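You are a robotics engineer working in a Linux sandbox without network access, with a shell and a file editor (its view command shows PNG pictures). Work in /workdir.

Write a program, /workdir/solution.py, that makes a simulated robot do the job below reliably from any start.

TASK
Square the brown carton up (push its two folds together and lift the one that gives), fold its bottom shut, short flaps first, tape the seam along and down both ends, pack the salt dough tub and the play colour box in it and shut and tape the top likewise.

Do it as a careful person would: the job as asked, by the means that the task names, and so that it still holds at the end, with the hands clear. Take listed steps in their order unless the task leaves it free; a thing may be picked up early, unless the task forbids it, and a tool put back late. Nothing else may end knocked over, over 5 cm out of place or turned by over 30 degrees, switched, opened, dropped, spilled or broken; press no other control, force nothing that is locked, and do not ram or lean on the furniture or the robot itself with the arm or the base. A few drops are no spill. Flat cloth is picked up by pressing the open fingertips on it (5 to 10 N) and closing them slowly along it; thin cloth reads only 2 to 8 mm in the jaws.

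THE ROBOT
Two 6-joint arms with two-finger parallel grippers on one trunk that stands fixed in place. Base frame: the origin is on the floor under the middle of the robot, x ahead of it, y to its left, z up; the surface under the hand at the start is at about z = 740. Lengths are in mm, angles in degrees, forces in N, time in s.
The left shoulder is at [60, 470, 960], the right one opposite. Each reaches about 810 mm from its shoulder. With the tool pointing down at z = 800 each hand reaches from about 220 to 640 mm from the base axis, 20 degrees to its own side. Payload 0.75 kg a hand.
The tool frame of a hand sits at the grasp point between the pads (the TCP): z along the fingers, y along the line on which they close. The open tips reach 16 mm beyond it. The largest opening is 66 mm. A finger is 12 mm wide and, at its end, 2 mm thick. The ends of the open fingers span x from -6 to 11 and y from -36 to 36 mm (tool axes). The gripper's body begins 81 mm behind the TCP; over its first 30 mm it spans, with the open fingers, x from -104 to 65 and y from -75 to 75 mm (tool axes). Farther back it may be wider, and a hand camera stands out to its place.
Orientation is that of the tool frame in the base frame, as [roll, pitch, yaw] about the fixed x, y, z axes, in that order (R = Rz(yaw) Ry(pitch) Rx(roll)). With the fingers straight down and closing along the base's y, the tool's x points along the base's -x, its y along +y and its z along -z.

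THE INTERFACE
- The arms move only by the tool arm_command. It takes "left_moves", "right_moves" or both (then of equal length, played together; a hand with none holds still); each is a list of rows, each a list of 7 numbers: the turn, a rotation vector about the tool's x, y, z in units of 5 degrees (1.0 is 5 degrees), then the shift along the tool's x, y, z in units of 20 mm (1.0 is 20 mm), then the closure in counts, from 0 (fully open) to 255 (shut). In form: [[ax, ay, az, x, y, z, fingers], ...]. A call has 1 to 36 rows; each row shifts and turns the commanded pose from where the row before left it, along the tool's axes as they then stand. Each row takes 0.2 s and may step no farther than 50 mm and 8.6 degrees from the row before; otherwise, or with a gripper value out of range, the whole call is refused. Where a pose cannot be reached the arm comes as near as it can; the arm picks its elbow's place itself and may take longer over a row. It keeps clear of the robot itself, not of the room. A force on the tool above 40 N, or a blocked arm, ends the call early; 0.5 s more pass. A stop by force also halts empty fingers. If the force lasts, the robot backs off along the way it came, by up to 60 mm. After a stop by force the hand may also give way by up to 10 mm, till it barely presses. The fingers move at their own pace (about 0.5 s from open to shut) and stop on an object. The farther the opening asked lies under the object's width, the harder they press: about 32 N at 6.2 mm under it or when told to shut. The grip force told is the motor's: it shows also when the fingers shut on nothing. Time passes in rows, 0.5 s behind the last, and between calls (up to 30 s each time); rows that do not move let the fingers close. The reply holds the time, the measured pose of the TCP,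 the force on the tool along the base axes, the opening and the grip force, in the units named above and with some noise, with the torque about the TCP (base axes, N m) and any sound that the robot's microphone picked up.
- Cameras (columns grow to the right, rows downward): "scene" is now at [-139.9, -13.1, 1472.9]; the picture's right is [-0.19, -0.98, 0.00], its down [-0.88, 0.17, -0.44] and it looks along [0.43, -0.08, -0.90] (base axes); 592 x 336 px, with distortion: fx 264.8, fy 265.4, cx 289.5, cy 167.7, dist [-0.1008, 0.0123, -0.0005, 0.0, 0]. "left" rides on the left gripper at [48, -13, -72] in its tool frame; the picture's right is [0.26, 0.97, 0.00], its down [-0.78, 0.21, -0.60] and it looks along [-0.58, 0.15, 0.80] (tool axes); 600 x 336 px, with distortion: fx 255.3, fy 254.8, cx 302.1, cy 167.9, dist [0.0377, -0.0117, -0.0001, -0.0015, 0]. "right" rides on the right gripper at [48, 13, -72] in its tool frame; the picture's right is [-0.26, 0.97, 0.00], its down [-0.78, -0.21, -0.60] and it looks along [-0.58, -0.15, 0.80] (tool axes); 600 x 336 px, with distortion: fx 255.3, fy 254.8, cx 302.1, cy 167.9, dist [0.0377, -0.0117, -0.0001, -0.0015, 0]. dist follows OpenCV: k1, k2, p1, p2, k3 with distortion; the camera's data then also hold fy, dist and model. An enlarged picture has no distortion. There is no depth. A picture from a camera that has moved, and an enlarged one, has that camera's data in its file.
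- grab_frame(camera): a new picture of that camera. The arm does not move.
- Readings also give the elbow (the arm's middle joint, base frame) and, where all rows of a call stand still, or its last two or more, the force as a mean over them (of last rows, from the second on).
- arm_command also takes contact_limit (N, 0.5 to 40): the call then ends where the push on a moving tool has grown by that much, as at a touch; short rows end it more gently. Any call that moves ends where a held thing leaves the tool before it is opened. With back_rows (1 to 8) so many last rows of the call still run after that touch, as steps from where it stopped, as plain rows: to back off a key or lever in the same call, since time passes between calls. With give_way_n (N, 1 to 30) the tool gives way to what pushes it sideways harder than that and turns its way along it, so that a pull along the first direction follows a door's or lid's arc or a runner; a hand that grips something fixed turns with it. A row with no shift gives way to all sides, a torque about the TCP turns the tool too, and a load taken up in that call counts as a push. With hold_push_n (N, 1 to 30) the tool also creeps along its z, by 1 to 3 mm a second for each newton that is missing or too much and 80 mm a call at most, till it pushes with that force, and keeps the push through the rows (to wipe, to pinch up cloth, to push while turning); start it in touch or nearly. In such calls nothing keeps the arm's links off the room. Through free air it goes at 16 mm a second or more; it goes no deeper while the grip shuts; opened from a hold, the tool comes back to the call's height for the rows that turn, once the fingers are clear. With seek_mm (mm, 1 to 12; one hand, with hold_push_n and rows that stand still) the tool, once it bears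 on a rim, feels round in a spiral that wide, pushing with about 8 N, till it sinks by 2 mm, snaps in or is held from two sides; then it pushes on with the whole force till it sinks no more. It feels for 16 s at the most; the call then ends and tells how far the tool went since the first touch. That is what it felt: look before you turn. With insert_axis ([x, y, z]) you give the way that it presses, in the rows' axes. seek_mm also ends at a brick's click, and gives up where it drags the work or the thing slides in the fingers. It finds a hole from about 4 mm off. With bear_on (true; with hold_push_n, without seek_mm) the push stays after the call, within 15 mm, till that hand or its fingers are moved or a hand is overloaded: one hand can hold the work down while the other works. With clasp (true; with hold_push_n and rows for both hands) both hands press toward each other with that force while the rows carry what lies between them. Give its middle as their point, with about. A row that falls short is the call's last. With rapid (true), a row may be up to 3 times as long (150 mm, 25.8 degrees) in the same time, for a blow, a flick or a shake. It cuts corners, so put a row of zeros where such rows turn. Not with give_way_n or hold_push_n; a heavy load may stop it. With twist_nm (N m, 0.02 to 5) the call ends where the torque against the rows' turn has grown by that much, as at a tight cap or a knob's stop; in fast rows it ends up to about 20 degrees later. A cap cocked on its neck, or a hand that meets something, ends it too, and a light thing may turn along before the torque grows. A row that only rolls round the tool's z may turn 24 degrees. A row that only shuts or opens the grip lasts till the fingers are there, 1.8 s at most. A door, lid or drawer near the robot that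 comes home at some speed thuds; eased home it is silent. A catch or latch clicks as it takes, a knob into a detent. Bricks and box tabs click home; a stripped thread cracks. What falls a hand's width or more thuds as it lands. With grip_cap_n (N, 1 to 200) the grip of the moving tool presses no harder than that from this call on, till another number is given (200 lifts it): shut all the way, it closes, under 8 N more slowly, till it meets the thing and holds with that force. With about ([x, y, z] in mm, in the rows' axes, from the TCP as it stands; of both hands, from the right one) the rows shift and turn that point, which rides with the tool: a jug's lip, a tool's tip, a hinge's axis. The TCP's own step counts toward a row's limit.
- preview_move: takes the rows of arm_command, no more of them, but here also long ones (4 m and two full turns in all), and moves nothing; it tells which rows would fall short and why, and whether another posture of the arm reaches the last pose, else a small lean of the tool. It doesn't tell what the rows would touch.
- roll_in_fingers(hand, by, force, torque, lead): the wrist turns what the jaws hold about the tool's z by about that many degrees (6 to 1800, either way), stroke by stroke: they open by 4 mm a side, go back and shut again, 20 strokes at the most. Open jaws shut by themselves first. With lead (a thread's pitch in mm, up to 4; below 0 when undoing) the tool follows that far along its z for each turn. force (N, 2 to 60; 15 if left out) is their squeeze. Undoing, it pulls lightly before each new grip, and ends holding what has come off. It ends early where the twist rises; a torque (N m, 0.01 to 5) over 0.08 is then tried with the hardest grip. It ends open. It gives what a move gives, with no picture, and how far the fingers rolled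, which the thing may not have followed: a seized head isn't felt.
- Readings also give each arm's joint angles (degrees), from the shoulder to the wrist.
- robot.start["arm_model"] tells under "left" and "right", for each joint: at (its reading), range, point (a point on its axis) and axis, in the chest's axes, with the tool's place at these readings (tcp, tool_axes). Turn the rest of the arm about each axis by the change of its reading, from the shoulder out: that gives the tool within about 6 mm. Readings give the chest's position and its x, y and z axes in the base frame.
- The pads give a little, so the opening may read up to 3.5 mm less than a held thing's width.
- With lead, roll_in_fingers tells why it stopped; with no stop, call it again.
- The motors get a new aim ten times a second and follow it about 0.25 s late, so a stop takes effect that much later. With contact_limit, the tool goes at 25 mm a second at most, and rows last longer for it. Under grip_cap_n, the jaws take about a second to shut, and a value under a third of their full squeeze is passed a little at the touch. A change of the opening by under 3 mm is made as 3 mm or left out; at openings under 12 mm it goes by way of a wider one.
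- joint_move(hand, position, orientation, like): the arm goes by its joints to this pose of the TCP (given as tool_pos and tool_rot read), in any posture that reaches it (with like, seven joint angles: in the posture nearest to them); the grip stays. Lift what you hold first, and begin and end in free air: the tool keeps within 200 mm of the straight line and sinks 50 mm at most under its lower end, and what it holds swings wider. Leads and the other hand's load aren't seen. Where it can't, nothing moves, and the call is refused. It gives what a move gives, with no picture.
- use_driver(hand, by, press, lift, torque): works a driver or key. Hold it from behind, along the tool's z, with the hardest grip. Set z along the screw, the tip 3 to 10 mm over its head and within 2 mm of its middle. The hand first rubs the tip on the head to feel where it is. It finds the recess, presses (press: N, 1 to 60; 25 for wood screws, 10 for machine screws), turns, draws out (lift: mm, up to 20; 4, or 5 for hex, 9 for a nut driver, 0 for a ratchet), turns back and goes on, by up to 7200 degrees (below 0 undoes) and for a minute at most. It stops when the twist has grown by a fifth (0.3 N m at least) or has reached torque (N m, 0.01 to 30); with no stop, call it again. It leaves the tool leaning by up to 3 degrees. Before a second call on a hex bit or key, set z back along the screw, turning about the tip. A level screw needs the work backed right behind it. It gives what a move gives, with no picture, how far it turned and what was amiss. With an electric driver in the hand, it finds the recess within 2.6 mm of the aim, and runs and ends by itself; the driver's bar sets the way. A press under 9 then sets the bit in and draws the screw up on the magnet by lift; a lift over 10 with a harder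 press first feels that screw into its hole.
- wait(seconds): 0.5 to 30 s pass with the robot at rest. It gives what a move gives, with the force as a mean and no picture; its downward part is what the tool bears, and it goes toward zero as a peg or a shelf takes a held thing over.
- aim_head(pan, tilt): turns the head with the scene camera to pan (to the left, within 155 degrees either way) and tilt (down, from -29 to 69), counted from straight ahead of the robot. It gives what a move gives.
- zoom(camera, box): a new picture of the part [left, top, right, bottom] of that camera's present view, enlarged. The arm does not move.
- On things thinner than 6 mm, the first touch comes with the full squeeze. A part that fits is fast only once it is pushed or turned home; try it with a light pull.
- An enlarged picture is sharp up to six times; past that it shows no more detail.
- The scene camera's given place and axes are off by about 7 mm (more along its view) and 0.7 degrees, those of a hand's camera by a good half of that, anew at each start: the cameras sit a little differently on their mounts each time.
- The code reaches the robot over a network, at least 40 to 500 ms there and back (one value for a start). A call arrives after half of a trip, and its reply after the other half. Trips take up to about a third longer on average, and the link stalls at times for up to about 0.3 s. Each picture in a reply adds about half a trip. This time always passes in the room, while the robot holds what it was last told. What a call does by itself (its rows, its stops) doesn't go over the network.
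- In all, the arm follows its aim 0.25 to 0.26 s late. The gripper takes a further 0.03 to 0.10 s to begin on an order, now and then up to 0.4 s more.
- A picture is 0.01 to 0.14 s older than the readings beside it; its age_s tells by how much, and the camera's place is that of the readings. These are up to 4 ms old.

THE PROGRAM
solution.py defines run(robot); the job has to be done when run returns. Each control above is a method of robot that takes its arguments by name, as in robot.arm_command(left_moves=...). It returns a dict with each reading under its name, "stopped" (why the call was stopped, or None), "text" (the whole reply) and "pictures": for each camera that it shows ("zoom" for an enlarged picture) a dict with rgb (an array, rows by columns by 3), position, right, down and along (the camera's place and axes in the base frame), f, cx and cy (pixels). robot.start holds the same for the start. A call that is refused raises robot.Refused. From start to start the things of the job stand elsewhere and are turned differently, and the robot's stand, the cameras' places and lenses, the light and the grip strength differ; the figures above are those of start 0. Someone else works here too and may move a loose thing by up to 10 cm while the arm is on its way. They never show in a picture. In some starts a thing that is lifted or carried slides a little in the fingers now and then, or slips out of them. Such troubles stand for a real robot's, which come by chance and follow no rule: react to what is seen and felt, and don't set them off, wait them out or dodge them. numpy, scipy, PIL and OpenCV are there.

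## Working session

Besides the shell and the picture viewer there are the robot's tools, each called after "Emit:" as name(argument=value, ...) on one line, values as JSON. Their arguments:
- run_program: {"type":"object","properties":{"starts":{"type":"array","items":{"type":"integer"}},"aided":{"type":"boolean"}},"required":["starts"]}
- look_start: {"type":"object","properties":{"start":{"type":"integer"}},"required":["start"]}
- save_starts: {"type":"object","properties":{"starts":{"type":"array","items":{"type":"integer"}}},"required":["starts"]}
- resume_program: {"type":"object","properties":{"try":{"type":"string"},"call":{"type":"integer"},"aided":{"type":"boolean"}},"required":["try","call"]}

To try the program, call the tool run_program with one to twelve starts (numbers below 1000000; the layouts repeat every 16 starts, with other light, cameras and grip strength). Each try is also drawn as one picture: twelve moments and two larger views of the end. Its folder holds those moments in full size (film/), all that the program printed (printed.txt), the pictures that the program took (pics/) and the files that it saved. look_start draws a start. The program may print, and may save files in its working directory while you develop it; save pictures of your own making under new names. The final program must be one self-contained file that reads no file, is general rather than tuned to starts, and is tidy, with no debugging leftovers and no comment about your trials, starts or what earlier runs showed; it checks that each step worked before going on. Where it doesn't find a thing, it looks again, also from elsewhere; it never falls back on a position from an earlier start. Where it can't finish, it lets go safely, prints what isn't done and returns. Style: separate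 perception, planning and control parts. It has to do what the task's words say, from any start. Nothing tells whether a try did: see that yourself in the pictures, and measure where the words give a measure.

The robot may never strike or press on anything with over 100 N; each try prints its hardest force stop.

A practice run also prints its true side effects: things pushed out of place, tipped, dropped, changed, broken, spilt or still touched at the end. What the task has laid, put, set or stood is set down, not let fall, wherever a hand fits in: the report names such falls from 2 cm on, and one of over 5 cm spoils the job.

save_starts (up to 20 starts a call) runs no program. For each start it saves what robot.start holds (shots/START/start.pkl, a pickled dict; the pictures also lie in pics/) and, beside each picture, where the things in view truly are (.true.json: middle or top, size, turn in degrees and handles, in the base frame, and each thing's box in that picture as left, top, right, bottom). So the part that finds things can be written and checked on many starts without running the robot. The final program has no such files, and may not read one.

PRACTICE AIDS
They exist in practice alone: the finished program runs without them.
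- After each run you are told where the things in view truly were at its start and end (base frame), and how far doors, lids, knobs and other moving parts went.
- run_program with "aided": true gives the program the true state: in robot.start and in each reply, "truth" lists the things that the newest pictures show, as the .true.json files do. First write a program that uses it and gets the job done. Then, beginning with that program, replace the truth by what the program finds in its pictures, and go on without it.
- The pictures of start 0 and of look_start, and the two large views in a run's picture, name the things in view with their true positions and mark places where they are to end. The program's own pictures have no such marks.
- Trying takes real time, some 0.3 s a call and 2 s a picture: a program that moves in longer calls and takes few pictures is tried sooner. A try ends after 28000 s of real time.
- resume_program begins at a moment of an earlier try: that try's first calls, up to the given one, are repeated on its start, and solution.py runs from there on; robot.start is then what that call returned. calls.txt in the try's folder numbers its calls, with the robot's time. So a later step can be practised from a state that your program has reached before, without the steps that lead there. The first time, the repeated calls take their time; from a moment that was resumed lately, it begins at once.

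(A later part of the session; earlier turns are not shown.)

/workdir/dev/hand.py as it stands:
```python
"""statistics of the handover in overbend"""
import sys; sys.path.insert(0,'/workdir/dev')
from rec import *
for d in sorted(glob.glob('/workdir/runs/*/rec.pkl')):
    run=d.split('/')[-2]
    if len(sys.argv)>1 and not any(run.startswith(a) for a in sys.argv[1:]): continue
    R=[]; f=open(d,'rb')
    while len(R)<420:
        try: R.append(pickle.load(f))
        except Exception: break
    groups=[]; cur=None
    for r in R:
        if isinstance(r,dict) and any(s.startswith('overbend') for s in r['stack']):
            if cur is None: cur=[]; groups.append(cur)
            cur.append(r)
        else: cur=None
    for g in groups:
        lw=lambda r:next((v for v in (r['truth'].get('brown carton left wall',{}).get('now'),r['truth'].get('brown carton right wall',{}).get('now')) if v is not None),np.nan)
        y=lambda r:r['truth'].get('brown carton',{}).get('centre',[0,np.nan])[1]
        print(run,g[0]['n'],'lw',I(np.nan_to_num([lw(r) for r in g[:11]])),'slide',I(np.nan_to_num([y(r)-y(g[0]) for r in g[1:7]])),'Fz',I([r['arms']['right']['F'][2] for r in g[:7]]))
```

Emit:
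run_program(starts=[208,209,210,211,212,213,214,215,217,222], aided=true)

```text
start 208: the program ran to its end; ended at 1348 s after 679 calls; force stops 0; side effects: none; picture: runs/148_start208/film.png
truly, at the start (base frame, mm): brown carton middle [472.0, -96.0, 742.0], turned -92.0 degrees; salt dough tub middle [300.0, 72.0, 771.0], turned 142.0 degrees; brown carton inside top [430.0, -95.0, 813.0], turned -92.0 degrees; play colour box middle [466.0, 128.0, 765.0], turned -179.0 degrees; brown carton back bottom flap middle [384.0, -233.0, 751.0], turned to 0.0 degrees (shut 90.0, open 0.0); brown carton front bottom flap middle [388.0, -93.0, 742.0], turned to 0.0 degrees (shut 90.0, open 0.0); brown carton left bottom flap middle [393.0, -63.0, 748.0], turned to 0.0 degrees (shut 90.0, open 0.0); brown carton back wall middle [468.0, -236.0, 751.0], turned to 178.0 degrees (shut 90.0, open 0.0); brown carton left wall middle [473.0, -66.0, 748.0], turned to 2.0 degrees (shut 90.0, open 0.0); noodle die middle [328.0, 350.0, 747.0], turned 90.0 degrees; brown carton left top flap middle [552.0, -68.0, 748.0], turned to 0.0 degrees (shut 90.0, open 0.0); brown carton back top flap middle [551.0, -238.0, 751.0], turned to 0.0 degrees (shut 90.0, open 0.0); brown carton front top flap middle [555.0, -98.0, 742.0], turned to 0.0 degrees (shut 90.0, open 0.0); pin cap middle [423.0, 350.0, 749.0], turned 90.0 degrees; press piston middle [528.0, 345.0, 777.0], turned 90.0 degrees; red tape gun middle [436.0, -430.0, 769.0], turned 5.0 degrees
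truly, at the end (base frame, mm): brown carton middle [412.0, -59.0, 790.0], turned -42.0 degrees; noodle die middle [328.0, 350.0, 747.0], turned 90.0 degrees; red tape gun middle [443.0, -432.0, 769.0], turned 4.0 degrees; pin cap middle [423.0, 350.0, 749.0], turned 90.0 degrees; star die middle [338.0, 440.0, 747.0], turned 90.0 degrees; lever knob middle [433.0, 440.0, 757.0], turned 90.0 degrees; brown carton right top flap middle [414.0, -160.0, 834.0], turned to 90.0 degrees (shut 90.0, open 0.0); press piston middle [528.0, 345.0, 777.0], turned 90.0 degrees; brown carton back top flap middle [344.0, -143.0, 838.0], turned to 90.1 degrees (shut 90.0, open 0.0); brown carton back wall middle [320.0, -169.0, 790.0], turned to 92.4 degrees (shut 90.0, open 0.0); press barrel middle [538.0, 435.0, 775.0], turned 90.0 degrees; brown carton right wall middle [441.0, -183.0, 790.0], turned to 87.6 degrees (shut 90.0, open 0.0); brown carton front top flap middle [388.0, -86.0, 838.0], turned to 90.3 degrees (shut 90.0, open 0.0); press stand middle [486.0, 565.0, 837.0], turned -90.0 degrees; brown carton left top flap middle [318.0, -69.0, 834.0], turned to 90.0 degrees (shut 90.0, open 0.0); brown carton left wall middle [290.0, -46.0, 790.0], turned to 87.6 degrees (shut 90.0, open 0.0)
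truly, parts that move: brown carton back bottom flap turns from 90 (shut) to 0 (open) degrees: 0 at the start, -10.6 to 90.4 on the way, 90 at the end; brown carton front bottom flap turns from 90 (shut) to 0 (open) degrees: 0 at the start, -0.8 to 90.4 on the way, 90 at the end; brown carton left bottom flap turns from 90 (shut) to 0 (open) degrees: 0 at the start, -0.7 to 101.1 on the way, 89.7 at the end; brown carton back wall turns from 90 (shut) to 0 (open) degrees: 178 at the start, 45 to 178 on the way, 92.4 at the end; brown carton left wall turns from 90 (shut) to 0 (open) degrees: 2 at the start, 2 to 135 on the way, 87.6 at the end; brown carton left top flap turns from 90 (shut) to 0 (open) degrees: 0 at the start, -0.7 to 97 on the way, 90 at the end; brown carton back top flap turns from 90 (shut) to 0 (open) degrees: 0 at the start, -2.8 to 90.4 on the way, 90.1 at the end; brown carton front top flap turns from 90 (shut) to 0 (open) degrees: 0 at the start, -1.3 to 90.3 on the way, 90.3 at the end

start 209: the program ran to its end; ended at 1209 s after 740 calls; force stops 0; side effects: none; picture: runs/148_start209/film.png
truly, at the start (base frame, mm): brown carton middle [351.0, -128.0, 742.0], turned -100.0 degrees; salt dough tub middle [336.0, 49.0, 771.0], turned 167.0 degrees; brown carton inside top [309.0, -121.0, 813.0], turned -100.0 degrees; play colour box middle [486.0, 142.0, 765.0], turned 160.0 degrees; brown carton back top flap middle [409.0, -281.0, 751.0], turned to 0.0 degrees (shut 90.0, open 0.0); red tape gun middle [416.0, -473.0, 769.0], turned 14.0 degrees; brown carton back wall middle [326.0, -266.0, 751.0], turned to 178.0 degrees (shut 90.0, open 0.0); carton leaflet middle [599.0, -149.0, 873.0], turned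 -92.0 degrees; brown carton front top flap middle [433.0, -143.0, 742.0], turned to 0.0 degrees (shut 90.0, open 0.0); brown carton left bottom flap middle [277.0, -85.0, 748.0], turned to 0.0 degrees (shut 90.0, open 0.0); brown carton left wall middle [356.0, -99.0, 748.0], turned to 2.0 degrees (shut 90.0, open 0.0); brown carton back bottom flap middle [244.0, -251.0, 751.0], turned to 0.0 degrees (shut 90.0, open 0.0); brown carton left top flap middle [435.0, -113.0, 748.0], turned to 0.0 degrees (shut 90.0, open 0.0); pin cap middle [373.0, 300.0, 749.0], turned 90.0 degrees; noodle die middle [278.0, 300.0, 747.0], turned 90.0 degrees; press piston middle [478.0, 295.0, 777.0], turned 90.0 degrees
truly, at the end (base frame, mm): brown carton middle [375.0, -65.0, 790.0], turned -46.0 degrees; lever knob middle [383.0, 390.0, 757.0], turned 90.0 degrees; pin cap middle [373.0, 300.0, 749.0], turned 90.0 degrees; red tape gun middle [409.0, -483.0, 769.0], turned 13.0 degrees; star die middle [288.0, 390.0, 747.0], turned 90.0 degrees; noodle die middle [278.0, 300.0, 747.0], turned 90.0 degrees; press piston middle [478.0, 295.0, 777.0], turned 90.0 degrees; press barrel middle [488.0, 385.0, 775.0], turned 90.0 degrees; brown carton right top flap middle [370.0, -165.0, 834.0], turned to 90.0 degrees (shut 90.0, open 0.0); brown carton right wall middle [396.0, -190.0, 790.0], turned to 87.7 degrees (shut 90.0, open 0.0); brown carton back top flap middle [301.0, -144.0, 838.0], turned to 90.1 degrees (shut 90.0, open 0.0); press stand middle [436.0, 515.0, 837.0], turned -90.0 degrees; brown carton back wall middle [275.0, -169.0, 790.0], turned to 92.3 degrees (shut 90.0, open 0.0); brown carton front top flap middle [349.0, -90.0, 838.0], turned to 90.3 degrees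 (shut 90.0, open 0.0); pivot pin middle [393.0, 645.0, 780.0], turned 90.0 degrees; brown carton left top flap middle [280.0, -68.0, 834.0], turned to 90.0 degrees (shut 90.0, open 0.0)
truly, parts that move: brown carton back top flap turns from 90 (shut) to 0 (open) degrees: 0 at the start, -2.7 to 90.4 on the way, 90.1 at the end; brown carton back wall turns from 90 (shut) to 0 (open) degrees: 178 at the start, 45 to 178 on the way, 92.3 at the end; brown carton front top flap turns from 90 (shut) to 0 (open) degrees: 0 at the start, -2.3 to 90.3 on the way, 90.3 at the end; brown carton left bottom flap turns from 90 (shut) to 0 (open) degrees: 0 at the start, -0.6 to 101.5 on the way, 89.7 at the end; brown carton left wall turns from 90 (shut) to 0 (open) degrees: 2 at the start, 2 to 135 on the way, 87.7 at the end; brown carton back bottom flap turns from 90 (shut) to 0 (open) degrees: 0 at the start, -10.8 to 90.4 on the way, 90 at the end; brown carton left top flap turns from 90 (shut) to 0 (open) degrees: 0 at the start, -0.9 to 91 on the way, 90 at the end; brown carton front bottom flap turns from 90 (shut) to 0 (open) degrees: 0 at the start, -1.4 to 90.4 on the way, 90 at the end

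start 210: the program ran to its end; ended at 970 s after 624 calls; force stops 0; side effects: none; picture: runs/148_start210/film.png
truly, at the start (base frame, mm): brown carton middle [456.0, -76.0, 742.0], turned -106.0 degrees; salt dough tub middle [374.0, 152.0, 771.0], turned -129.0 degrees; brown carton inside top [416.0, -64.0, 813.0], turned -106.0 degrees; play colour box middle [578.0, 174.0, 765.0], turned 20.0 degrees; brown carton back bottom flap middle [336.0, -187.0, 751.0], turned to 0.0 degrees (shut 90.0, open 0.0); brown carton front bottom flap middle [376.0, -53.0, 742.0], turned to 0.0 degrees (shut 90.0, open 0.0); brown carton left bottom flap middle [388.0, -25.0, 748.0], turned to 0.0 degrees (shut 90.0, open 0.0); brown carton back wall middle [417.0, -210.0, 751.0], turned to 178.0 degrees (shut 90.0, open 0.0); noodle die middle [378.0, 400.0, 747.0], turned 90.0 degrees; pin cap middle [473.0, 400.0, 749.0], turned 90.0 degrees; brown carton left wall middle [465.0, -47.0, 748.0], turned to 2.0 degrees (shut 90.0, open 0.0); brown carton back top flap middle [497.0, -234.0, 751.0], turned to 0.0 degrees (shut 90.0, open 0.0); press piston middle [578.0, 395.0, 777.0], turned 90.0 degrees; brown carton front top flap middle [537.0, -99.0, 742.0], turned to 0.0 degrees (shut 90.0, open 0.0); brown carton left top flap middle [541.0, -69.0, 748.0], turned to 0.0 degrees (shut 90.0, open 0.0); star die middle [388.0, 490.0, 747.0], turned 90.0 degrees
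truly, at the end (base frame, mm): brown carton middle [420.0, -74.0, 790.0], turned -48.0 degrees; noodle die middle [378.0, 400.0, 747.0], turned 90.0 degrees; pin cap middle [473.0, 400.0, 749.0], turned 90.0 degrees; brown carton right top flap middle [411.0, -174.0, 834.0], turned to 90.0 degrees (shut 90.0, open 0.0); star die middle [388.0, 490.0, 747.0], turned 90.0 degrees; brown carton back top flap middle [342.0, -149.0, 838.0], turned to 90.2 degrees (shut 90.0, open 0.0); brown carton back wall middle [316.0, -173.0, 790.0], turned to 91.6 degrees (shut 90.0, open 0.0); brown carton right wall middle [436.0, -200.0, 790.0], turned to 88.4 degrees (shut 90.0, open 0.0); lever knob middle [483.0, 490.0, 757.0], turned 90.0 degrees; red tape gun middle [533.0, -359.0, 769.0], turned 4.0 degrees; press piston middle [578.0, 395.0, 777.0], turned 90.0 degrees; brown carton front top flap middle [394.0, -98.0, 838.0], turned to 90.3 degrees (shut 90.0, open 0.0); brown carton left top flap middle [324.0, -74.0, 834.0], turned to 90.0 degrees (shut 90.0, open 0.0); press barrel middle [588.0, 485.0, 775.0], turned 90.0 degrees; brown carton left wall middle [300.0, -48.0, 790.0], turned to 88.4 degrees (shut 90.0, open 0.0); press stand middle [536.0, 615.0, 837.0], turned -90.0 degrees
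truly, parts that move: brown carton back bottom flap turns from 90 (shut) to 0 (open) degrees: 0 at the start, -10.3 to 90.3 on the way, 90 at the end; brown carton front bottom flap turns from 90 (shut) to 0 (open) degrees: 0 at the start, -0.5 to 90.4 on the way, 90 at the end; brown carton left bottom flap turns from 90 (shut) to 0 (open) degrees: 0 at the start, -0.6 to 96.9 on the way, 89.7 at the end; brown carton back wall turns from 90 (shut) to 0 (open) degrees: 178 at the start, 45 to 178 on the way, 91.6 at the end; brown carton left wall turns from 90 (shut) to 0 (open) degrees: 2 at the start, 2 to 135 on the way, 88.4 at the end; brown carton back top flap turns from 90 (shut) to 0 (open) degrees: 0 at the start, -2 to 90.3 on the way, 90.2 at the end; brown carton front top flap turns from 90 (shut) to 0 (open) degrees: 0 at the start, -2.2 to 90.3 on the way, 90.3 at the end; brown carton left top flap turns from 90 (shut) to 0 (open) degrees: 0 at the start, -0.9 to 90 on the way, 90 at the end

start 211: the program ran to its end; ended at 1141 s after 689 calls; force stops 0; side effects: none; picture: runs/148_start211/film.png
truly, at the start (base frame, mm): salt dough tub middle [433.0, 96.0, 771.0], turned 100.0 degrees; brown carton inside top [425.0, -122.0, 813.0], turned -77.0 degrees; play colour box middle [479.0, 200.0, 765.0], turned 19.0 degrees; pivot pin middle [443.0, 695.0, 780.0], turned 90.0 degrees; catch dish middle [328.0, 690.0, 751.0], turned 90.0 degrees; pin block middle [443.0, 695.0, 762.0], turned -90.0 degrees; press lever middle [456.0, 775.0, 756.0], turned -86.0 degrees; brown carton left bottom flap middle [381.0, -102.0, 748.0], turned to 0.0 degrees (shut 90.0, open 0.0); brown carton front bottom flap middle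 [384.0, -132.0, 742.0], turned to 0.0 degrees (shut 90.0, open 0.0); press stand middle [485.0, 565.0, 837.0], turned -90.0 degrees; brown carton back bottom flap middle [416.0, -268.0, 751.0], turned to 0.0 degrees (shut 90.0, open 0.0); brown carton left wall middle [459.0, -83.0, 748.0], turned to 2.0 degrees (shut 90.0, open 0.0); brown carton back wall middle [498.0, -249.0, 751.0], turned to 178.0 degrees (shut 90.0, open 0.0); star die middle [338.0, 440.0, 747.0], turned 90.0 degrees; brown carton left top flap middle [537.0, -65.0, 748.0], turned to 0.0 degrees (shut 90.0, open 0.0); lever knob middle [433.0, 440.0, 757.0], turned 90.0 degrees
truly, at the end (base frame, mm): brown carton middle [398.0, -59.0, 790.0], turned -47.0 degrees; noodle die middle [328.0, 350.0, 747.0], turned 90.0 degrees; star die middle [338.0, 440.0, 747.0], turned 90.0 degrees; pin cap middle [423.0, 350.0, 749.0], turned 90.0 degrees; red tape gun middle [461.0, -443.0, 769.0], turned -8.0 degrees; lever knob middle [433.0, 440.0, 757.0], turned 90.0 degrees; brown carton right top flap middle [392.0, -159.0, 834.0], turned to 90.1 degrees (shut 90.0, open 0.0); press piston middle [528.0, 345.0, 777.0], turned 90.0 degrees; brown carton back top flap middle [323.0, -137.0, 838.0], turned to 90.2 degrees (shut 90.0, open 0.0); brown carton right wall middle [417.0, -185.0, 790.0], turned to 87.9 degrees (shut 90.0, open 0.0); brown carton back wall middle [296.0, -161.0, 790.0], turned to 92.1 degrees (shut 90.0, open 0.0); press barrel middle [538.0, 435.0, 775.0], turned 90.0 degrees; brown carton front top flap middle [372.0, -84.0, 838.0], turned to 90.3 degrees (shut 90.0, open 0.0); press stand middle [485.0, 565.0, 837.0], turned -90.0 degrees; brown carton left top flap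 middle [303.0, -61.0, 834.0], turned to 90.0 degrees (shut 90.0, open 0.0); pivot pin middle [443.0, 695.0, 780.0], turned 90.0 degrees
truly, parts that move: brown carton left bottom flap turns from 90 (shut) to 0 (open) degrees: 0 at the start, -0.8 to 99.3 on the way, 89.7 at the end; brown carton front bottom flap turns from 90 (shut) to 0 (open) degrees: 0 at the start, -3 to 90.5 on the way, 90 at the end; brown carton back bottom flap turns from 90 (shut) to 0 (open) degrees: 0 at the start, -10.5 to 90.4 on the way, 90 at the end; brown carton left wall turns from 90 (shut) to 0 (open) degrees: 2 at the start, 2 to 135 on the way, 87.9 at the end; brown carton back wall turns from 90 (shut) to 0 (open) degrees: 178 at the start, 45 to 178 on the way, 92.1 at the end; brown carton left top flap turns from 90 (shut) to 0 (open) degrees: 0 at the start, -0.7 to 93.2 on the way, 90 at the end; brown carton front top flap turns from 90 (shut) to 0 (open) degrees: 0 at the start, -3.2 to 90.3 on the way, 90.3 at the end; brown carton back top flap turns from 90 (shut) to 0 (open) degrees: 0 at the start, -2.8 to 90.4 on the way, 90.2 at the end

start 212: the program ran to its end; ended at 1116 s after 581 calls; force stops 0; side effects: none; picture: runs/148_start212/film.png
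truly, at the start (base frame, mm): brown carton middle [405.0, 51.0, 742.0], turned -97.0 degrees; salt dough tub middle [414.0, 315.0, 771.0], turned 116.0 degrees; brown carton inside top [363.0, 56.0, 813.0], turned -97.0 degrees; play colour box middle [372.0, 217.0, 765.0], turned -7.0 degrees; brown carton back bottom flap middle [304.0, -77.0, 751.0], turned to 0.0 degrees (shut 90.0, open 0.0); brown carton back wall middle [387.0, -88.0, 751.0], turned to 178.0 degrees (shut 90.0, open 0.0); brown carton front bottom flap middle [322.0, 61.0, 742.0], turned to 0.0 degrees (shut 90.0, open 0.0); brown carton left bottom flap middle [330.0, 91.0, 748.0], turned to 0.0 degrees (shut 90.0, open 0.0); brown carton left wall middle [409.0, 81.0, 748.0], turned to 2.0 degrees (shut 90.0, open 0.0); brown carton back top flap middle [471.0, -99.0, 751.0], turned to 0.0 degrees (shut 90.0, open 0.0); brown carton front top flap middle [488.0, 40.0, 742.0], turned to 0.0 degrees (shut 90.0, open 0.0); brown carton left top flap middle [488.0, 70.0, 748.0], turned to 0.0 degrees (shut 90.0, open 0.0); carton leaflet middle [625.0, -40.0, 873.0], turned -101.0 degrees; press piston middle [478.0, 445.0, 777.0], turned 90.0 degrees; pin cap middle [373.0, 450.0, 749.0], turned 90.0 degrees; noodle die middle [278.0, 450.0, 747.0], turned 90.0 degrees
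truly, at the end (base frame, mm): brown carton middle [401.0, -73.0, 790.0], turned -49.0 degrees; pin cap middle [373.0, 450.0, 749.0], turned 90.0 degrees; noodle die middle [278.0, 450.0, 747.0], turned 90.0 degrees; red tape gun middle [468.0, -372.0, 769.0], turned -1.0 degrees; press piston middle [478.0, 445.0, 777.0], turned 90.0 degrees; brown carton right top flap middle [391.0, -173.0, 834.0], turned to 90.0 degrees (shut 90.0, open 0.0); brown carton back top flap middle [323.0, -148.0, 838.0], turned to 90.2 degrees (shut 90.0, open 0.0); brown carton right wall middle [416.0, -199.0, 790.0], turned to 87.7 degrees (shut 90.0, open 0.0); brown carton back wall middle [296.0, -171.0, 790.0], turned to 92.3 degrees (shut 90.0, open 0.0); lever knob middle [383.0, 540.0, 757.0], turned 90.0 degrees; star die middle [288.0, 540.0, 747.0], turned 90.0 degrees; press barrel middle [488.0, 535.0, 775.0], turned 90.0 degrees; brown carton front top flap middle [374.0, -96.0, 838.0], turned to 90.3 degrees (shut 90.0, open 0.0); brown carton left top flap middle [306.0, -71.0, 834.0], turned to 90.0 degrees (shut 90.0, open 0.0); press stand middle [436.0, 665.0, 837.0], turned -90.0 degrees; dough press leaflet middle [697.0, 475.0, 873.0], turned -90.0 degrees
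truly, parts that move: brown carton back bottom flap turns from 90 (shut) to 0 (open) degrees: 0 at the start, -10 to 90.4 on the way, 90 at the end; brown carton back wall turns from 90 (shut) to 0 (open) degrees: 178 at the start, 45 to 178 on the way, 92.3 at the end; brown carton front bottom flap turns from 90 (shut) to 0 (open) degrees: 0 at the start, -1.5 to 90.4 on the way, 90 at the end; brown carton left bottom flap turns from 90 (shut) to 0 (open) degrees: 0 at the start, -0.8 to 97.5 on the way, 89.7 at the end; brown carton left wall turns from 90 (shut) to 0 (open) degrees: 2 at the start, 2 to 135 on the way, 87.7 at the end; brown carton back top flap turns from 90 (shut) to 0 (open) degrees: 0 at the start, -2.7 to 90.3 on the way, 90.2 at the end; brown carton front top flap turns from 90 (shut) to 0 (open) degrees: 0 at the start, -2.2 to 90.3 on the way, 90.3 at the end; brown carton left top flap turns from 90 (shut) to 0 (open) degrees: 0 at the start, -0.9 to 94.6 on the way, 90 at the end

start 213: the program ran to its end; ended at 1071 s after 602 calls; force stops 0; side effects: none; picture: runs/148_start213/film.png
truly, at the start (base frame, mm): brown carton middle [506.0, -174.0, 742.0], turned -85.0 degrees; salt dough tub middle [336.0, -3.0, 771.0], turned 124.0 degrees; brown carton inside top [464.0, -178.0, 813.0], turned -85.0 degrees; play colour box middle [523.0, 153.0, 765.0], turned -84.0 degrees; brown carton back bottom flap middle [435.0, -322.0, 751.0], turned to 0.0 degrees (shut 90.0, open 0.0); brown carton back wall middle [519.0, -314.0, 751.0], turned to 178.0 degrees (shut 90.0, open 0.0); brown carton front bottom flap middle [422.0, -182.0, 742.0], turned to 0.0 degrees (shut 90.0, open 0.0); brown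 carton left bottom flap middle [423.0, -152.0, 748.0], turned to 0.0 degrees (shut 90.0, open 0.0); noodle die middle [328.0, 300.0, 747.0], turned 90.0 degrees; pin cap middle [423.0, 300.0, 749.0], turned 90.0 degrees; brown carton left wall middle [503.0, -144.0, 748.0], turned to 2.0 degrees (shut 90.0, open 0.0); brown carton back top flap middle [602.0, -306.0, 751.0], turned to 0.0 degrees (shut 90.0, open 0.0); press piston middle [528.0, 295.0, 777.0], turned 90.0 degrees; red tape gun middle [487.0, -513.0, 769.0], turned -3.0 degrees; brown carton front top flap middle [589.0, -166.0, 742.0], turned to 0.0 degrees (shut 90.0, open 0.0); brown carton left top flap middle [582.0, -137.0, 748.0], turned to 0.0 degrees (shut 90.0, open 0.0)
truly, at the end (base frame, mm): brown carton middle [394.0, -72.0, 790.0], turned -47.0 degrees; noodle die middle [328.0, 300.0, 747.0], turned 90.0 degrees; star die middle [338.0, 390.0, 747.0], turned 90.0 degrees; pin cap middle [423.0, 300.0, 749.0], turned 90.0 degrees; lever knob middle [433.0, 390.0, 757.0], turned 90.0 degrees; brown carton right top flap middle [388.0, -173.0, 834.0], turned to 90.0 degrees (shut 90.0, open 0.0); brown carton back top flap middle [319.0, -151.0, 838.0], turned to 90.1 degrees (shut 90.0, open 0.0); press piston middle [528.0, 295.0, 777.0], turned 90.0 degrees; brown carton right wall middle [413.0, -198.0, 790.0], turned to 87.7 degrees (shut 90.0, open 0.0); press barrel middle [538.0, 385.0, 775.0], turned 90.0 degrees; red tape gun middle [490.0, -510.0, 769.0], turned 4.0 degrees; brown carton back wall middle [293.0, -175.0, 790.0], turned to 92.3 degrees (shut 90.0, open 0.0); press stand middle [486.0, 515.0, 837.0], turned -90.0 degrees; brown carton front top flap middle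 [368.0, -97.0, 838.0], turned to 90.3 degrees (shut 90.0, open 0.0); brown carton left top flap middle [299.0, -75.0, 834.0], turned to 90.0 degrees (shut 90.0, open 0.0); pivot pin middle [443.0, 645.0, 780.0], turned 90.0 degrees
truly, parts that move: brown carton back bottom flap turns from 90 (shut) to 0 (open) degrees: 0 at the start, -10.7 to 90.4 on the way, 90 at the end; brown carton back wall turns from 90 (shut) to 0 (open) degrees: 178 at the start, 45 to 178 on the way, 92.3 at the end; brown carton front bottom flap turns from 90 (shut) to 0 (open) degrees: 0 at the start, 0 to 90.4 on the way, 90 at the end; brown carton left bottom flap turns from 90 (shut) to 0 (open) degrees: 0 at the start, -1 to 101.7 on the way, 89.7 at the end; brown carton left wall turns from 90 (shut) to 0 (open) degrees: 2 at the start, 2 to 135 on the way, 87.7 at the end; brown carton back top flap turns from 90 (shut) to 0 (open) degrees: 0 at the start, -1.3 to 90.3 on the way, 90.1 at the end; brown carton front top flap turns from 90 (shut) to 0 (open) degrees: 0 at the start, -1.4 to 90.3 on the way, 90.3 at the end; brown carton left top flap turns from 90 (shut) to 0 (open) degrees: 0 at the start, -0.8 to 96.9 on the way, 90 at the end

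start 214: the program ran to its end; ended at 1195 s after 693 calls; force stops 0; side effects: none; picture: runs/148_start214/film.png
truly, at the start (base frame, mm): brown carton middle [364.0, 16.0, 742.0], turned -81.0 degrees; salt dough tub middle [613.0, 196.0, 771.0], turned 31.0 degrees; brown carton inside top [323.0, 9.0, 813.0], turned -81.0 degrees; play colour box middle [430.0, 217.0, 765.0], turned 10.0 degrees; brown carton back wall middle [385.0, -122.0, 751.0], turned to 178.0 degrees (shut 90.0, open 0.0); brown carton back bottom flap middle [303.0, -135.0, 751.0], turned to 0.0 degrees (shut 90.0, open 0.0); brown carton front bottom flap middle [281.0, 3.0, 742.0], turned to 0.0 degrees (shut 90.0, open 0.0); brown carton back top flap middle [468.0, -110.0, 751.0], turned to 0.0 degrees (shut 90.0, open 0.0); brown carton left wall middle [360.0, 46.0, 748.0], turned to 2.0 degrees (shut 90.0, open 0.0); brown carton left bottom flap middle [281.0, 33.0, 748.0], turned to 0.0 degrees (shut 90.0, open 0.0); noodle die middle [378.0, 350.0, 747.0], turned 90.0 degrees; brown carton front top flap middle [447.0, 29.0, 742.0], turned to 0.0 degrees (shut 90.0, open 0.0); brown carton left top flap middle [439.0, 58.0, 748.0], turned to 0.0 degrees (shut 90.0, open 0.0); pin cap middle [473.0, 350.0, 749.0], turned 90.0 degrees; star die middle [388.0, 440.0, 747.0], turned 90.0 degrees; press piston middle [578.0, 345.0, 777.0], turned 90.0 degrees
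truly, at the end (base frame, mm): brown carton middle [413.0, -65.0, 790.0], turned -46.0 degrees; noodle die middle [378.0, 350.0, 747.0], turned 90.0 degrees; star die middle [388.0, 440.0, 747.0], turned 90.0 degrees; pin cap middle [473.0, 350.0, 749.0], turned 90.0 degrees; brown carton right top flap middle [408.0, -164.0, 834.0], turned to 90.1 degrees (shut 90.0, open 0.0); brown carton back top flap middle [338.0, -143.0, 838.0], turned to 90.2 degrees (shut 90.0, open 0.0); lever knob middle [483.0, 440.0, 757.0], turned 90.0 degrees; brown carton back wall middle [312.0, -167.0, 790.0], turned to 91.7 degrees (shut 90.0, open 0.0); brown carton right wall middle [433.0, -190.0, 790.0], turned to 88.3 degrees (shut 90.0, open 0.0); red tape gun middle [538.0, -455.0, 769.0], turned -6.0 degrees; press piston middle [578.0, 345.0, 777.0], turned 90.0 degrees; press barrel middle [588.0, 435.0, 775.0], turned 90.0 degrees; brown carton front top flap middle [387.0, -90.0, 838.0], turned to 90.3 degrees (shut 90.0, open 0.0); brown carton left top flap middle [317.0, -68.0, 834.0], turned to 90.0 degrees (shut 90.0, open 0.0); press stand middle [536.0, 565.0, 837.0], turned -90.0 degrees; brown carton left wall middle [292.0, -43.0, 790.0], turned to 88.3 degrees (shut 90.0, open 0.0)
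truly, parts that move: brown carton back wall turns from 90 (shut) to 0 (open) degrees: 178 at the start, 45 to 178 on the way, 91.7 at the end; brown carton back bottom flap turns from 90 (shut) to 0 (open) degrees: 0 at the start, -7.8 to 90.4 on the way, 90 at the end; brown carton front bottom flap turns from 90 (shut) to 0 (open) degrees: 0 at the start, -2.4 to 90.4 on the way, 90 at the end; brown carton back top flap turns from 90 (shut) to 0 (open) degrees: 0 at the start, -2 to 90.4 on the way, 90.2 at the end; brown carton left wall turns from 90 (shut) to 0 (open) degrees: 2 at the start, 2 to 135 on the way, 88.3 at the end; brown carton left bottom flap turns from 90 (shut) to 0 (open) degrees: 0 at the start, -0.8 to 97.2 on the way, 89.7 at the end; brown carton front top flap turns from 90 (shut) to 0 (open) degrees: 0 at the start, -2.8 to 90.4 on the way, 90.3 at the end; brown carton left top flap turns from 90 (shut) to 0 (open) degrees: 0 at the start, -0.5 to 92.4 on the way, 90 at the end

start 215: the program ran to its end; ended at 1139 s after 722 calls; force stops 0; side effects: none; picture: runs/148_start215/film.png
truly, at the start (base frame, mm): salt dough tub middle [358.0, 201.0, 771.0], turned 104.0 degrees; brown carton inside top [447.0, -22.0, 813.0], turned -114.0 degrees; play colour box middle [471.0, 241.0, 765.0], turned -55.0 degrees; brown carton back bottom flap middle [352.0, -132.0, 751.0], turned to 0.0 degrees (shut 90.0, open 0.0); brown carton back wall middle [428.0, -166.0, 751.0], turned to 178.0 degrees (shut 90.0, open 0.0); brown carton front bottom flap middle [409.0, -5.0, 742.0], turned to 0.0 degrees (shut 90.0, open 0.0); noodle die middle [378.0, 450.0, 747.0], turned 90.0 degrees; brown carton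 left bottom flap middle [425.0, 21.0, 748.0], turned to 0.0 degrees (shut 90.0, open 0.0); brown carton back top flap middle [505.0, -201.0, 751.0], turned to 0.0 degrees (shut 90.0, open 0.0); pin cap middle [473.0, 450.0, 749.0], turned 90.0 degrees; brown carton left wall middle [498.0, -11.0, 748.0], turned to 2.0 degrees (shut 90.0, open 0.0); brown carton front top flap middle [562.0, -73.0, 742.0], turned to 0.0 degrees (shut 90.0, open 0.0); press piston middle [578.0, 445.0, 777.0], turned 90.0 degrees; brown carton left top flap middle [571.0, -44.0, 748.0], turned to 0.0 degrees (shut 90.0, open 0.0); star die middle [388.0, 540.0, 747.0], turned 90.0 degrees; lever knob middle [483.0, 540.0, 757.0], turned 90.0 degrees
truly, at the end (base frame, mm): brown carton middle [419.0, -65.0, 790.0], turned -45.0 degrees; noodle die middle [378.0, 450.0, 747.0], turned 90.0 degrees; brown carton right top flap middle [416.0, -165.0, 834.0], turned to 90.9 degrees (shut 90.0, open 0.0); brown carton back top flap middle [346.0, -145.0, 838.0], turned to 90.2 degrees (shut 90.0, open 0.0); brown carton back wall middle [321.0, -170.0, 790.0], turned to 92.3 degrees (shut 90.0, open 0.0); pin cap middle [473.0, 450.0, 749.0], turned 90.0 degrees; brown carton right wall middle [442.0, -190.0, 790.0], turned to 87.7 degrees (shut 90.0, open 0.0); red tape gun middle [536.0, -358.0, 769.0], turned 20.0 degrees; star die middle [388.0, 540.0, 747.0], turned 90.0 degrees; lever knob middle [483.0, 540.0, 757.0], turned 90.0 degrees; brown carton front top flap middle [394.0, -90.0, 838.0], turned to 90.3 degrees (shut 90.0, open 0.0); press piston middle [578.0, 445.0, 777.0], turned 90.0 degrees; brown carton left top flap middle [324.0, -70.0, 834.0], turned to 90.0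 degrees (shut 90.0, open 0.0); press barrel middle [588.0, 535.0, 775.0], turned 90.0 degrees; brown carton left wall middle [298.0, -45.0, 790.0], turned to 87.7 degrees (shut 90.0, open 0.0)
truly, parts that move: brown carton back bottom flap turns from 90 (shut) to 0 (open) degrees: 0 at the start, -8 to 90.4 on the way, 90 at the end; brown carton back wall turns from 90 (shut) to 0 (open) degrees: 178 at the start, 45 to 178 on the way, 92.3 at the end; brown carton front bottom flap turns from 90 (shut) to 0 (open) degrees: 0 at the start, -4.4 to 90.4 on the way, 90 at the end; brown carton left bottom flap turns from 90 (shut) to 0 (open) degrees: 0 at the start, -1.3 to 99.5 on the way, 89.7 at the end; brown carton back top flap turns from 90 (shut) to 0 (open) degrees: 0 at the start, -1.7 to 90.4 on the way, 90.2 at the end; brown carton left wall turns from 90 (shut) to 0 (open) degrees: 2 at the start, 2 to 135 on the way, 87.7 at the end; brown carton front top flap turns from 90 (shut) to 0 (open) degrees: 0 at the start, -0.7 to 90.4 on the way, 90.3 at the end; brown carton left top flap turns from 90 (shut) to 0 (open) degrees: 0 at the start, -1.4 to 90.2 on the way, 90 at the end

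start 217: the program ran to its end; ended at 1101 s after 621 calls; force stops 0; side effects: none; picture: runs/148_start217/film.png
truly, at the start (base frame, mm): brown carton middle [283.0, -87.0, 742.0], turned -88.0 degrees; salt dough tub middle [347.0, 111.0, 771.0], turned 157.0 degrees; brown carton inside top [241.0, -89.0, 813.0], turned -88.0 degrees; play colour box middle [456.0, 36.0, 765.0], turned -143.0 degrees; brown carton back top flap middle [372.0, -224.0, 751.0], turned to 0.0 degrees (shut 90.0, open 0.0); brown carton back wall middle [289.0, -227.0, 751.0], turned to 178.0 degrees (shut 90.0, open 0.0); pin cap middle [373.0, 250.0, 749.0], turned 90.0 degrees; carton leaflet middle [645.0, -233.0, 873.0], turned -90.0 degrees; noodle die middle [278.0, 250.0, 747.0], turned 90.0 degrees; press piston middle [478.0, 245.0, 777.0], turned 90.0 degrees; brown carton left top flap middle [362.0, -54.0, 748.0], turned to 0.0 degrees (shut 90.0, open 0.0); brown carton left wall middle [282.0, -57.0, 748.0], turned to 2.0 degrees (shut 90.0, open 0.0); brown carton front top flap middle [367.0, -84.0, 742.0], turned to 0.0 degrees (shut 90.0, open 0.0); brown carton back bottom flap middle [205.0, -230.0, 751.0], turned to 0.0 degrees (shut 90.0, open 0.0); brown carton left bottom flap middle [202.0, -60.0, 748.0], turned to 0.0 degrees (shut 90.0, open 0.0); lever knob middle [383.0, 340.0, 757.0], turned 90.0 degrees
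truly, at the end (base frame, mm): brown carton middle [404.0, -65.0, 790.0], turned -48.0 degrees; lever knob middle [383.0, 340.0, 757.0], turned 90.0 degrees; star die middle [288.0, 340.0, 747.0], turned 90.0 degrees; pin cap middle [373.0, 250.0, 749.0], turned 90.0 degrees; press barrel middle [488.0, 335.0, 775.0], turned 90.0 degrees; noodle die middle [278.0, 250.0, 747.0], turned 90.0 degrees; press stand middle [436.0, 465.0, 837.0], turned -90.0 degrees; press piston middle [478.0, 245.0, 777.0], turned 90.0 degrees; brown carton right top flap middle [396.0, -164.0, 834.0], turned to 90.0 degrees (shut 90.0, open 0.0); brown carton back top flap middle [326.0, -140.0, 838.0], turned to 90.2 degrees (shut 90.0, open 0.0); brown carton right wall middle [420.0, -190.0, 790.0], turned to 89.0 degrees (shut 90.0, open 0.0); brown carton back wall middle [299.0, -164.0, 790.0], turned to 91.0 degrees (shut 90.0, open 0.0); red tape gun middle [441.0, -592.0, 769.0], turned 9.0 degrees; pivot pin middle [393.0, 595.0, 780.0], turned 90.0 degrees; brown carton front top flap middle [378.0, -89.0, 838.0], turned to 90.3 degrees (shut 90.0, open 0.0); pin block middle [393.0, 595.0, 762.0], turned -90.0 degrees
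truly, parts that move: brown carton back top flap turns from 90 (shut) to 0 (open) degrees: 0 at the start, -1.1 to 90.4 on the way, 90.2 at the end; brown carton back wall turns from 90 (shut) to 0 (open) degrees: 178 at the start, 45 to 178 on the way, 91 at the end; brown carton left top flap turns from 90 (shut) to 0 (open) degrees: 0 at the start, -0.7 to 93.8 on the way, 90 at the end; brown carton left wall turns from 90 (shut) to 0 (open) degrees: 2 at the start, 2 to 135 on the way, 89 at the end; brown carton front top flap turns from 90 (shut) to 0 (open) degrees: 0 at the start, -2.5 to 90.4 on the way, 90.3 at the end; brown carton back bottom flap turns from 90 (shut) to 0 (open) degrees: 0 at the start, -10.3 to 90.4 on the way, 90 at the end; brown carton left bottom flap turns from 90 (shut) to 0 (open) degrees: 0 at the start, -0.3 to 90.7 on the way, 89.7 at the end; brown carton front bottom flap turns from 90 (shut) to 0 (open) degrees: 0 at the start, -1.3 to 90.4 on the way, 90 at the end

start 222: the program ran to its end; ended at 979 s after 638 calls; force stops 0; side effects: none; picture: runs/148_start222/film.png
truly, at the start (base frame, mm): brown carton middle [482.0, -152.0, 742.0], turned -139.0 degrees; salt dough tub middle [338.0, 45.0, 771.0], turned -177.0 degrees; brown carton inside top [455.0, -120.0, 813.0], turned -139.0 degrees; play colour box middle [340.0, 219.0, 765.0], turned -21.0 degrees; brown carton back wall middle [376.0, -244.0, 751.0], turned to 178.0 degrees (shut 90.0, open 0.0); brown carton back bottom flap middle [321.0, -180.0, 751.0], turned to 0.0 degrees (shut 90.0, open 0.0); brown carton back top flap middle [431.0, -307.0, 751.0], turned to 0.0 degrees (shut 90.0, open 0.0); noodle die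 middle [328.0, 350.0, 747.0], turned 90.0 degrees; pin cap middle [423.0, 350.0, 749.0], turned 90.0 degrees; brown carton left bottom flap middle [453.0, -72.0, 748.0], turned to 0.0 degrees (shut 90.0, open 0.0); brown carton front bottom flap middle [427.0, -89.0, 742.0], turned to 0.0 degrees (shut 90.0, open 0.0); brown carton left wall middle [505.0, -133.0, 748.0], turned to 2.0 degrees (shut 90.0, open 0.0); brown carton front top flap middle [537.0, -216.0, 742.0], turned to 0.0 degrees (shut 90.0, open 0.0); press piston middle [528.0, 345.0, 777.0], turned 90.0 degrees; brown carton left top flap middle [557.0, -193.0, 748.0], turned to 0.0 degrees (shut 90.0, open 0.0); red tape gun middle [469.0, -436.0, 769.0], turned -1.0 degrees
truly, at the end (base frame, mm): brown carton middle [389.0, -68.0, 790.0], turned -41.0 degrees; noodle die middle [328.0, 350.0, 747.0], turned 90.0 degrees; pin cap middle [423.0, 350.0, 749.0], turned 90.0 degrees; star die middle [338.0, 440.0, 747.0], turned 90.0 degrees; lever knob middle [433.0, 440.0, 757.0], turned 90.0 degrees; red tape gun middle [476.0, -438.0, 769.0], turned -3.0 degrees; brown carton right top flap middle [392.0, -166.0, 834.0], turned to 90.0 degrees (shut 90.0, open 0.0); brown carton back top flap middle [319.0, -150.0, 838.0], turned to 90.2 degrees (shut 90.0, open 0.0); press piston middle [528.0, 345.0, 777.0], turned 90.0 degrees; brown carton back wall middle [296.0, -177.0, 790.0], turned to 90.8 degrees (shut 90.0, open 0.0); brown carton right wall middle [419.0, -189.0, 790.0], turned to 89.2 degrees (shut 90.0, open 0.0); press barrel middle [538.0, 435.0, 775.0], turned 90.0 degrees; brown carton front top flap middle [366.0, -94.0, 838.0], turned to 90.3 degrees (shut 90.0, open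 0.0); press stand middle [485.0, 565.0, 837.0], turned -90.0 degrees; brown carton left top flap middle [293.0, -78.0, 834.0], turned to 90.0 degrees (shut 90.0, open 0.0); brown carton left wall middle [266.0, -55.0, 790.0], turned to 89.2 degrees (shut 90.0, open 0.0)
truly, parts that move: brown carton back wall turns from 90 (shut) to 0 (open) degrees: 178 at the start, 45 to 178 on the way, 90.8 at the end; brown carton back bottom flap turns from 90 (shut) to 0 (open) degrees: 0 at the start, -10.2 to 90.4 on the way, 90 at the end; brown carton back top flap turns from 90 (shut) to 0 (open) degrees: 0 at the start, -1.7 to 90.3 on the way, 90.2 at the end; brown carton left bottom flap turns from 90 (shut) to 0 (open) degrees: 0 at the start, -0.7 to 92.4 on the way, 89.7 at the end; brown carton front bottom flap turns from 90 (shut) to 0 (open) degrees: 0 at the start, -1 to 90.4 on the way, 90 at the end; brown carton left wall turns from 90 (shut) to 0 (open) degrees: 2 at the start, 2 to 135 on the way, 89.2 at the end; brown carton front top flap turns from 90 (shut) to 0 (open) degrees: 0 at the start, -1.9 to 90.3 on the way, 90.3 at the end; brown carton left top flap turns from 90 (shut) to 0 (open) degrees: 0 at the start, -0.6 to 90 on the way, 90 at the end
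```

```bash
cd /workdir; for d in runs/148_*; do echo "== $(basename $d)"; grep -a 'BACK OFF\|CRASH\|lay_tape\|NO$\|DONE\|taped\|topple\|fetch' $d/log.txt | sed 's/stopped in row//; s/the commanded.*//; s/taped //' | cut -c1-130 | tr '\n' '|' | tr -s ' ' | cut -c1-700; echo; done; python3 dev/hand.py 148 | cut -c1-110
```

```text
== 148_start208
 309 lay_tape True [(160, 90)]| 323 seam 0.36| 326 near 0.442| 327 far 0.466| 383 seam 0.024| 589 lay_tape True [(-107, 30), (98, 9), (160, 90)]| 592 BACK OFF ('return_gun:2070', (' 6 (right hand): the held thing left the tool; | 607 topple_gun true [ 443. -292. 769.] y-177 t0 h769| ! 621 fetch_gun:1992 14 (right hand): the held thing left the tool; | 621 BACK OFF ('fetch_gun:1992', (' 14 (right hand): the held thing left the tool; | ! 637 fetch_gun:1990 5 (right hand): the held thing left the tool; | 637 BACK OFF ('fetch_gun:1990', (' 5 (right hand): the held thing left the tool; | 661 fetch_gun true [ 443. -432. 769.] y4 t0 h769| 671 seam 0.369| 674 near 0.259| 675 far 0.406|DONE 1348.0|

== 148_start209
 301 lay_tape True [(160, 90)]| 315 seam 0.34| 318 near 0.375| 319 far 0.246| 371 seam 0.002| 418 BACK OFF ('check_hold:1620', ('the play colour box is not in the hand',))| 609 lay_tape True [(-116, 30)]| 623 seam 0.331| 626 near 0.025| 701 lay_tape True [(-115, 30), (101, 9), (160, 90)]| 702 BACK OFF ('show_gun:2058', (' 28 (right hand): the held thing left the tool; | 723 fetch_gun true [ 409. -483. 769.] y13 t0 h769| 733 seam 0.334| 736 near 0.159| 737 far 0.208|DONE 1209.4|

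== 148_start210
 303 lay_tape True [(160, 90)]| 317 seam 0.372| 320 near 0.342| 321 far 0.401| 378 seam 0.026| 533 BACK OFF ('take_gun:2043', (' 6 (right hand): the held thing left the tool; | 603 lay_tape True [(-107, 30), (99, 7), (160, 90)]| 617 seam 0.364| 620 near 0.33| 621 far 0.306|DONE 969.6|

== 148_start211
 319 lay_tape True [(160, 90)]| 322 BACK OFF ('return_gun:2070', (' 8 (right hand): the held thing left the tool; | 346 fetch_gun true [ 451. -442. 769.] y-4 t0 h769| 356 seam 0.37| 359 near 0.449| 360 far 0.544| 442 seam 0.003| 465 BACK OFF ('check_hold:1620', ('the salt dough tub is not in the hand',))| 668 lay_tape True [(-114, 30), (100, 8), (160, 90)]| 682 seam 0.375| 685 near 0.206| 686 far 0.431|DONE 1140.5|

== 148_start212
 285 lay_tape True [(160, 90)]| 299 seam 0.409| 302 near 0.258| 303 far 0.3| 356 seam 0.017| 560 lay_tape True [(-113, 30), (96, 6), (160, 90)]| 574 seam 0.408| 577 near 0.202| 578 far 0.187|DONE 1115.8|

== 148_start213
 299 lay_tape True [(160, 90)]| 313 seam 0.372| 316 near 0.459| 317 far 0.573| 373 seam 0.005| 581 lay_tape True [(-107, 30), (99, 8), (160, 90)]| 595 seam 0.373| 598 near 0.195| 599 far 0.404|DONE 1071.1|

== 148_start214
 97 lift_fold 13 -2 -> NO| 118 lift_fold 14 -2 -> NO| 279 BACK OFF ('show_gun:2054', (' 6 (right hand): the held thing left the tool; | 293 topple_gun true [ 402. -557. 769.] y-22 t0 h769| 311 fetch_gun true [ 543. -457. 769.] y-7 t0 h769| 378 lay_tape True [(160, 90)]| 392 seam 0.348| 395 near 0.43| 396 far 0.183| 451 seam 0.019| 672 lay_tape True [(-112, 30), (99, 8), (160, 90)]| 686 seam 0.336| 689 near 0.299| 690 far 0.243|DONE 1195.2|

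== 148_start215
 64 BACK OFF ('check_hold:1620', ('the salt dough tub is not in the hand',))| 306 lay_tape True [(160, 90)]| 320 seam 0.395| 323 near 0.52| 324 far 0.423| 406 seam 0.019| 616 lay_tape True [(-108, 30)]| 630 seam 0.382| 633 near 0.022| 701 lay_tape True [(-107, 30), (105, 9), (160, 90)]| 715 seam 0.371| 718 near 0.312| 719 far 0.304|DONE 1139.0|

== 148_start217
 85 BACK OFF ('check_hold:1620', ('the play colour box is not in the hand',))| 324 lay_tape True [(160, 90)]| 338 seam 0.378| 341 near 0.28| 342 far 0.253| 395 seam 0.013| 600 lay_tape True [(99, 7), (160, 90)]| 614 seam 0.353| 617 near 0.193| 618 far 0.206|DONE 1101.2|

== 148_start222
 326 lay_tape True [(160, 90)]| 340 seam 0.332| 343 near 0.481| 344 far 0.398| 400 seam 0.022| 617 lay_tape True [(-112, 30), (101, 10), (160, 90)]| 631 seam 0.353| 634 near 0.239| 635 far 0.367|DONE 978.7|

148_start208 138 lw 86,86,86,96,96,96,105,114,122,131,135 slide 0,0,0,0,0,0 Fz 3,7,10,7,7,5,5
148_start209 134 lw 86,86,86,96,96,96,105,113,122,132,135 slide 0,0,0,0,0,0 Fz 2,12,11,7,8,4,6
148_start210 137 lw 87,86,86,97,98,98,106,114,123,132,135 slide -1,-1,-1,-1,-1,-1 Fz 7,6,11,10,10,8,7
148_start211 155 lw 85,86,86,96,96,96,105,113,122,132,135 slide 0,0,0,0,0,0 Fz 2,8,10,8,8,6,5
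148_start212 114 lw 85,86,86,96,96,96,104,113,121,130,135 slide 0,0,0,0,0,0 Fz 1,8,12,8,8,6,5
148_start213 136 lw 87,86,86,96,97,97,105,114,122,132,135 slide 0,0,0,0,0,0 Fz 5,8,10,8,7,5,5
148_start214 159 lw 88,88,88,98,98,97,105,114,127,135,135 slide 0,0,0,0,0,0 Fz 6,11,12,8,8,5,6
148_start215 140 lw 88,87,87,96,96,97,106,114,123,134,135 slide 0,0,0,0,0,0 Fz 6,7,12,7,7,7,5
148_start217 163 lw 84,85,85,96,96,96,104,113,121,130,135 slide 0,0,0,0,0,0 Fz 2,6,10,8,9,7,6
148_start222 153 lw 88,88,87,98,98,98,106,115,124,135,135 slide 0,0,0,0,0,0 Fz 5,10,10,8,8,6,6
```

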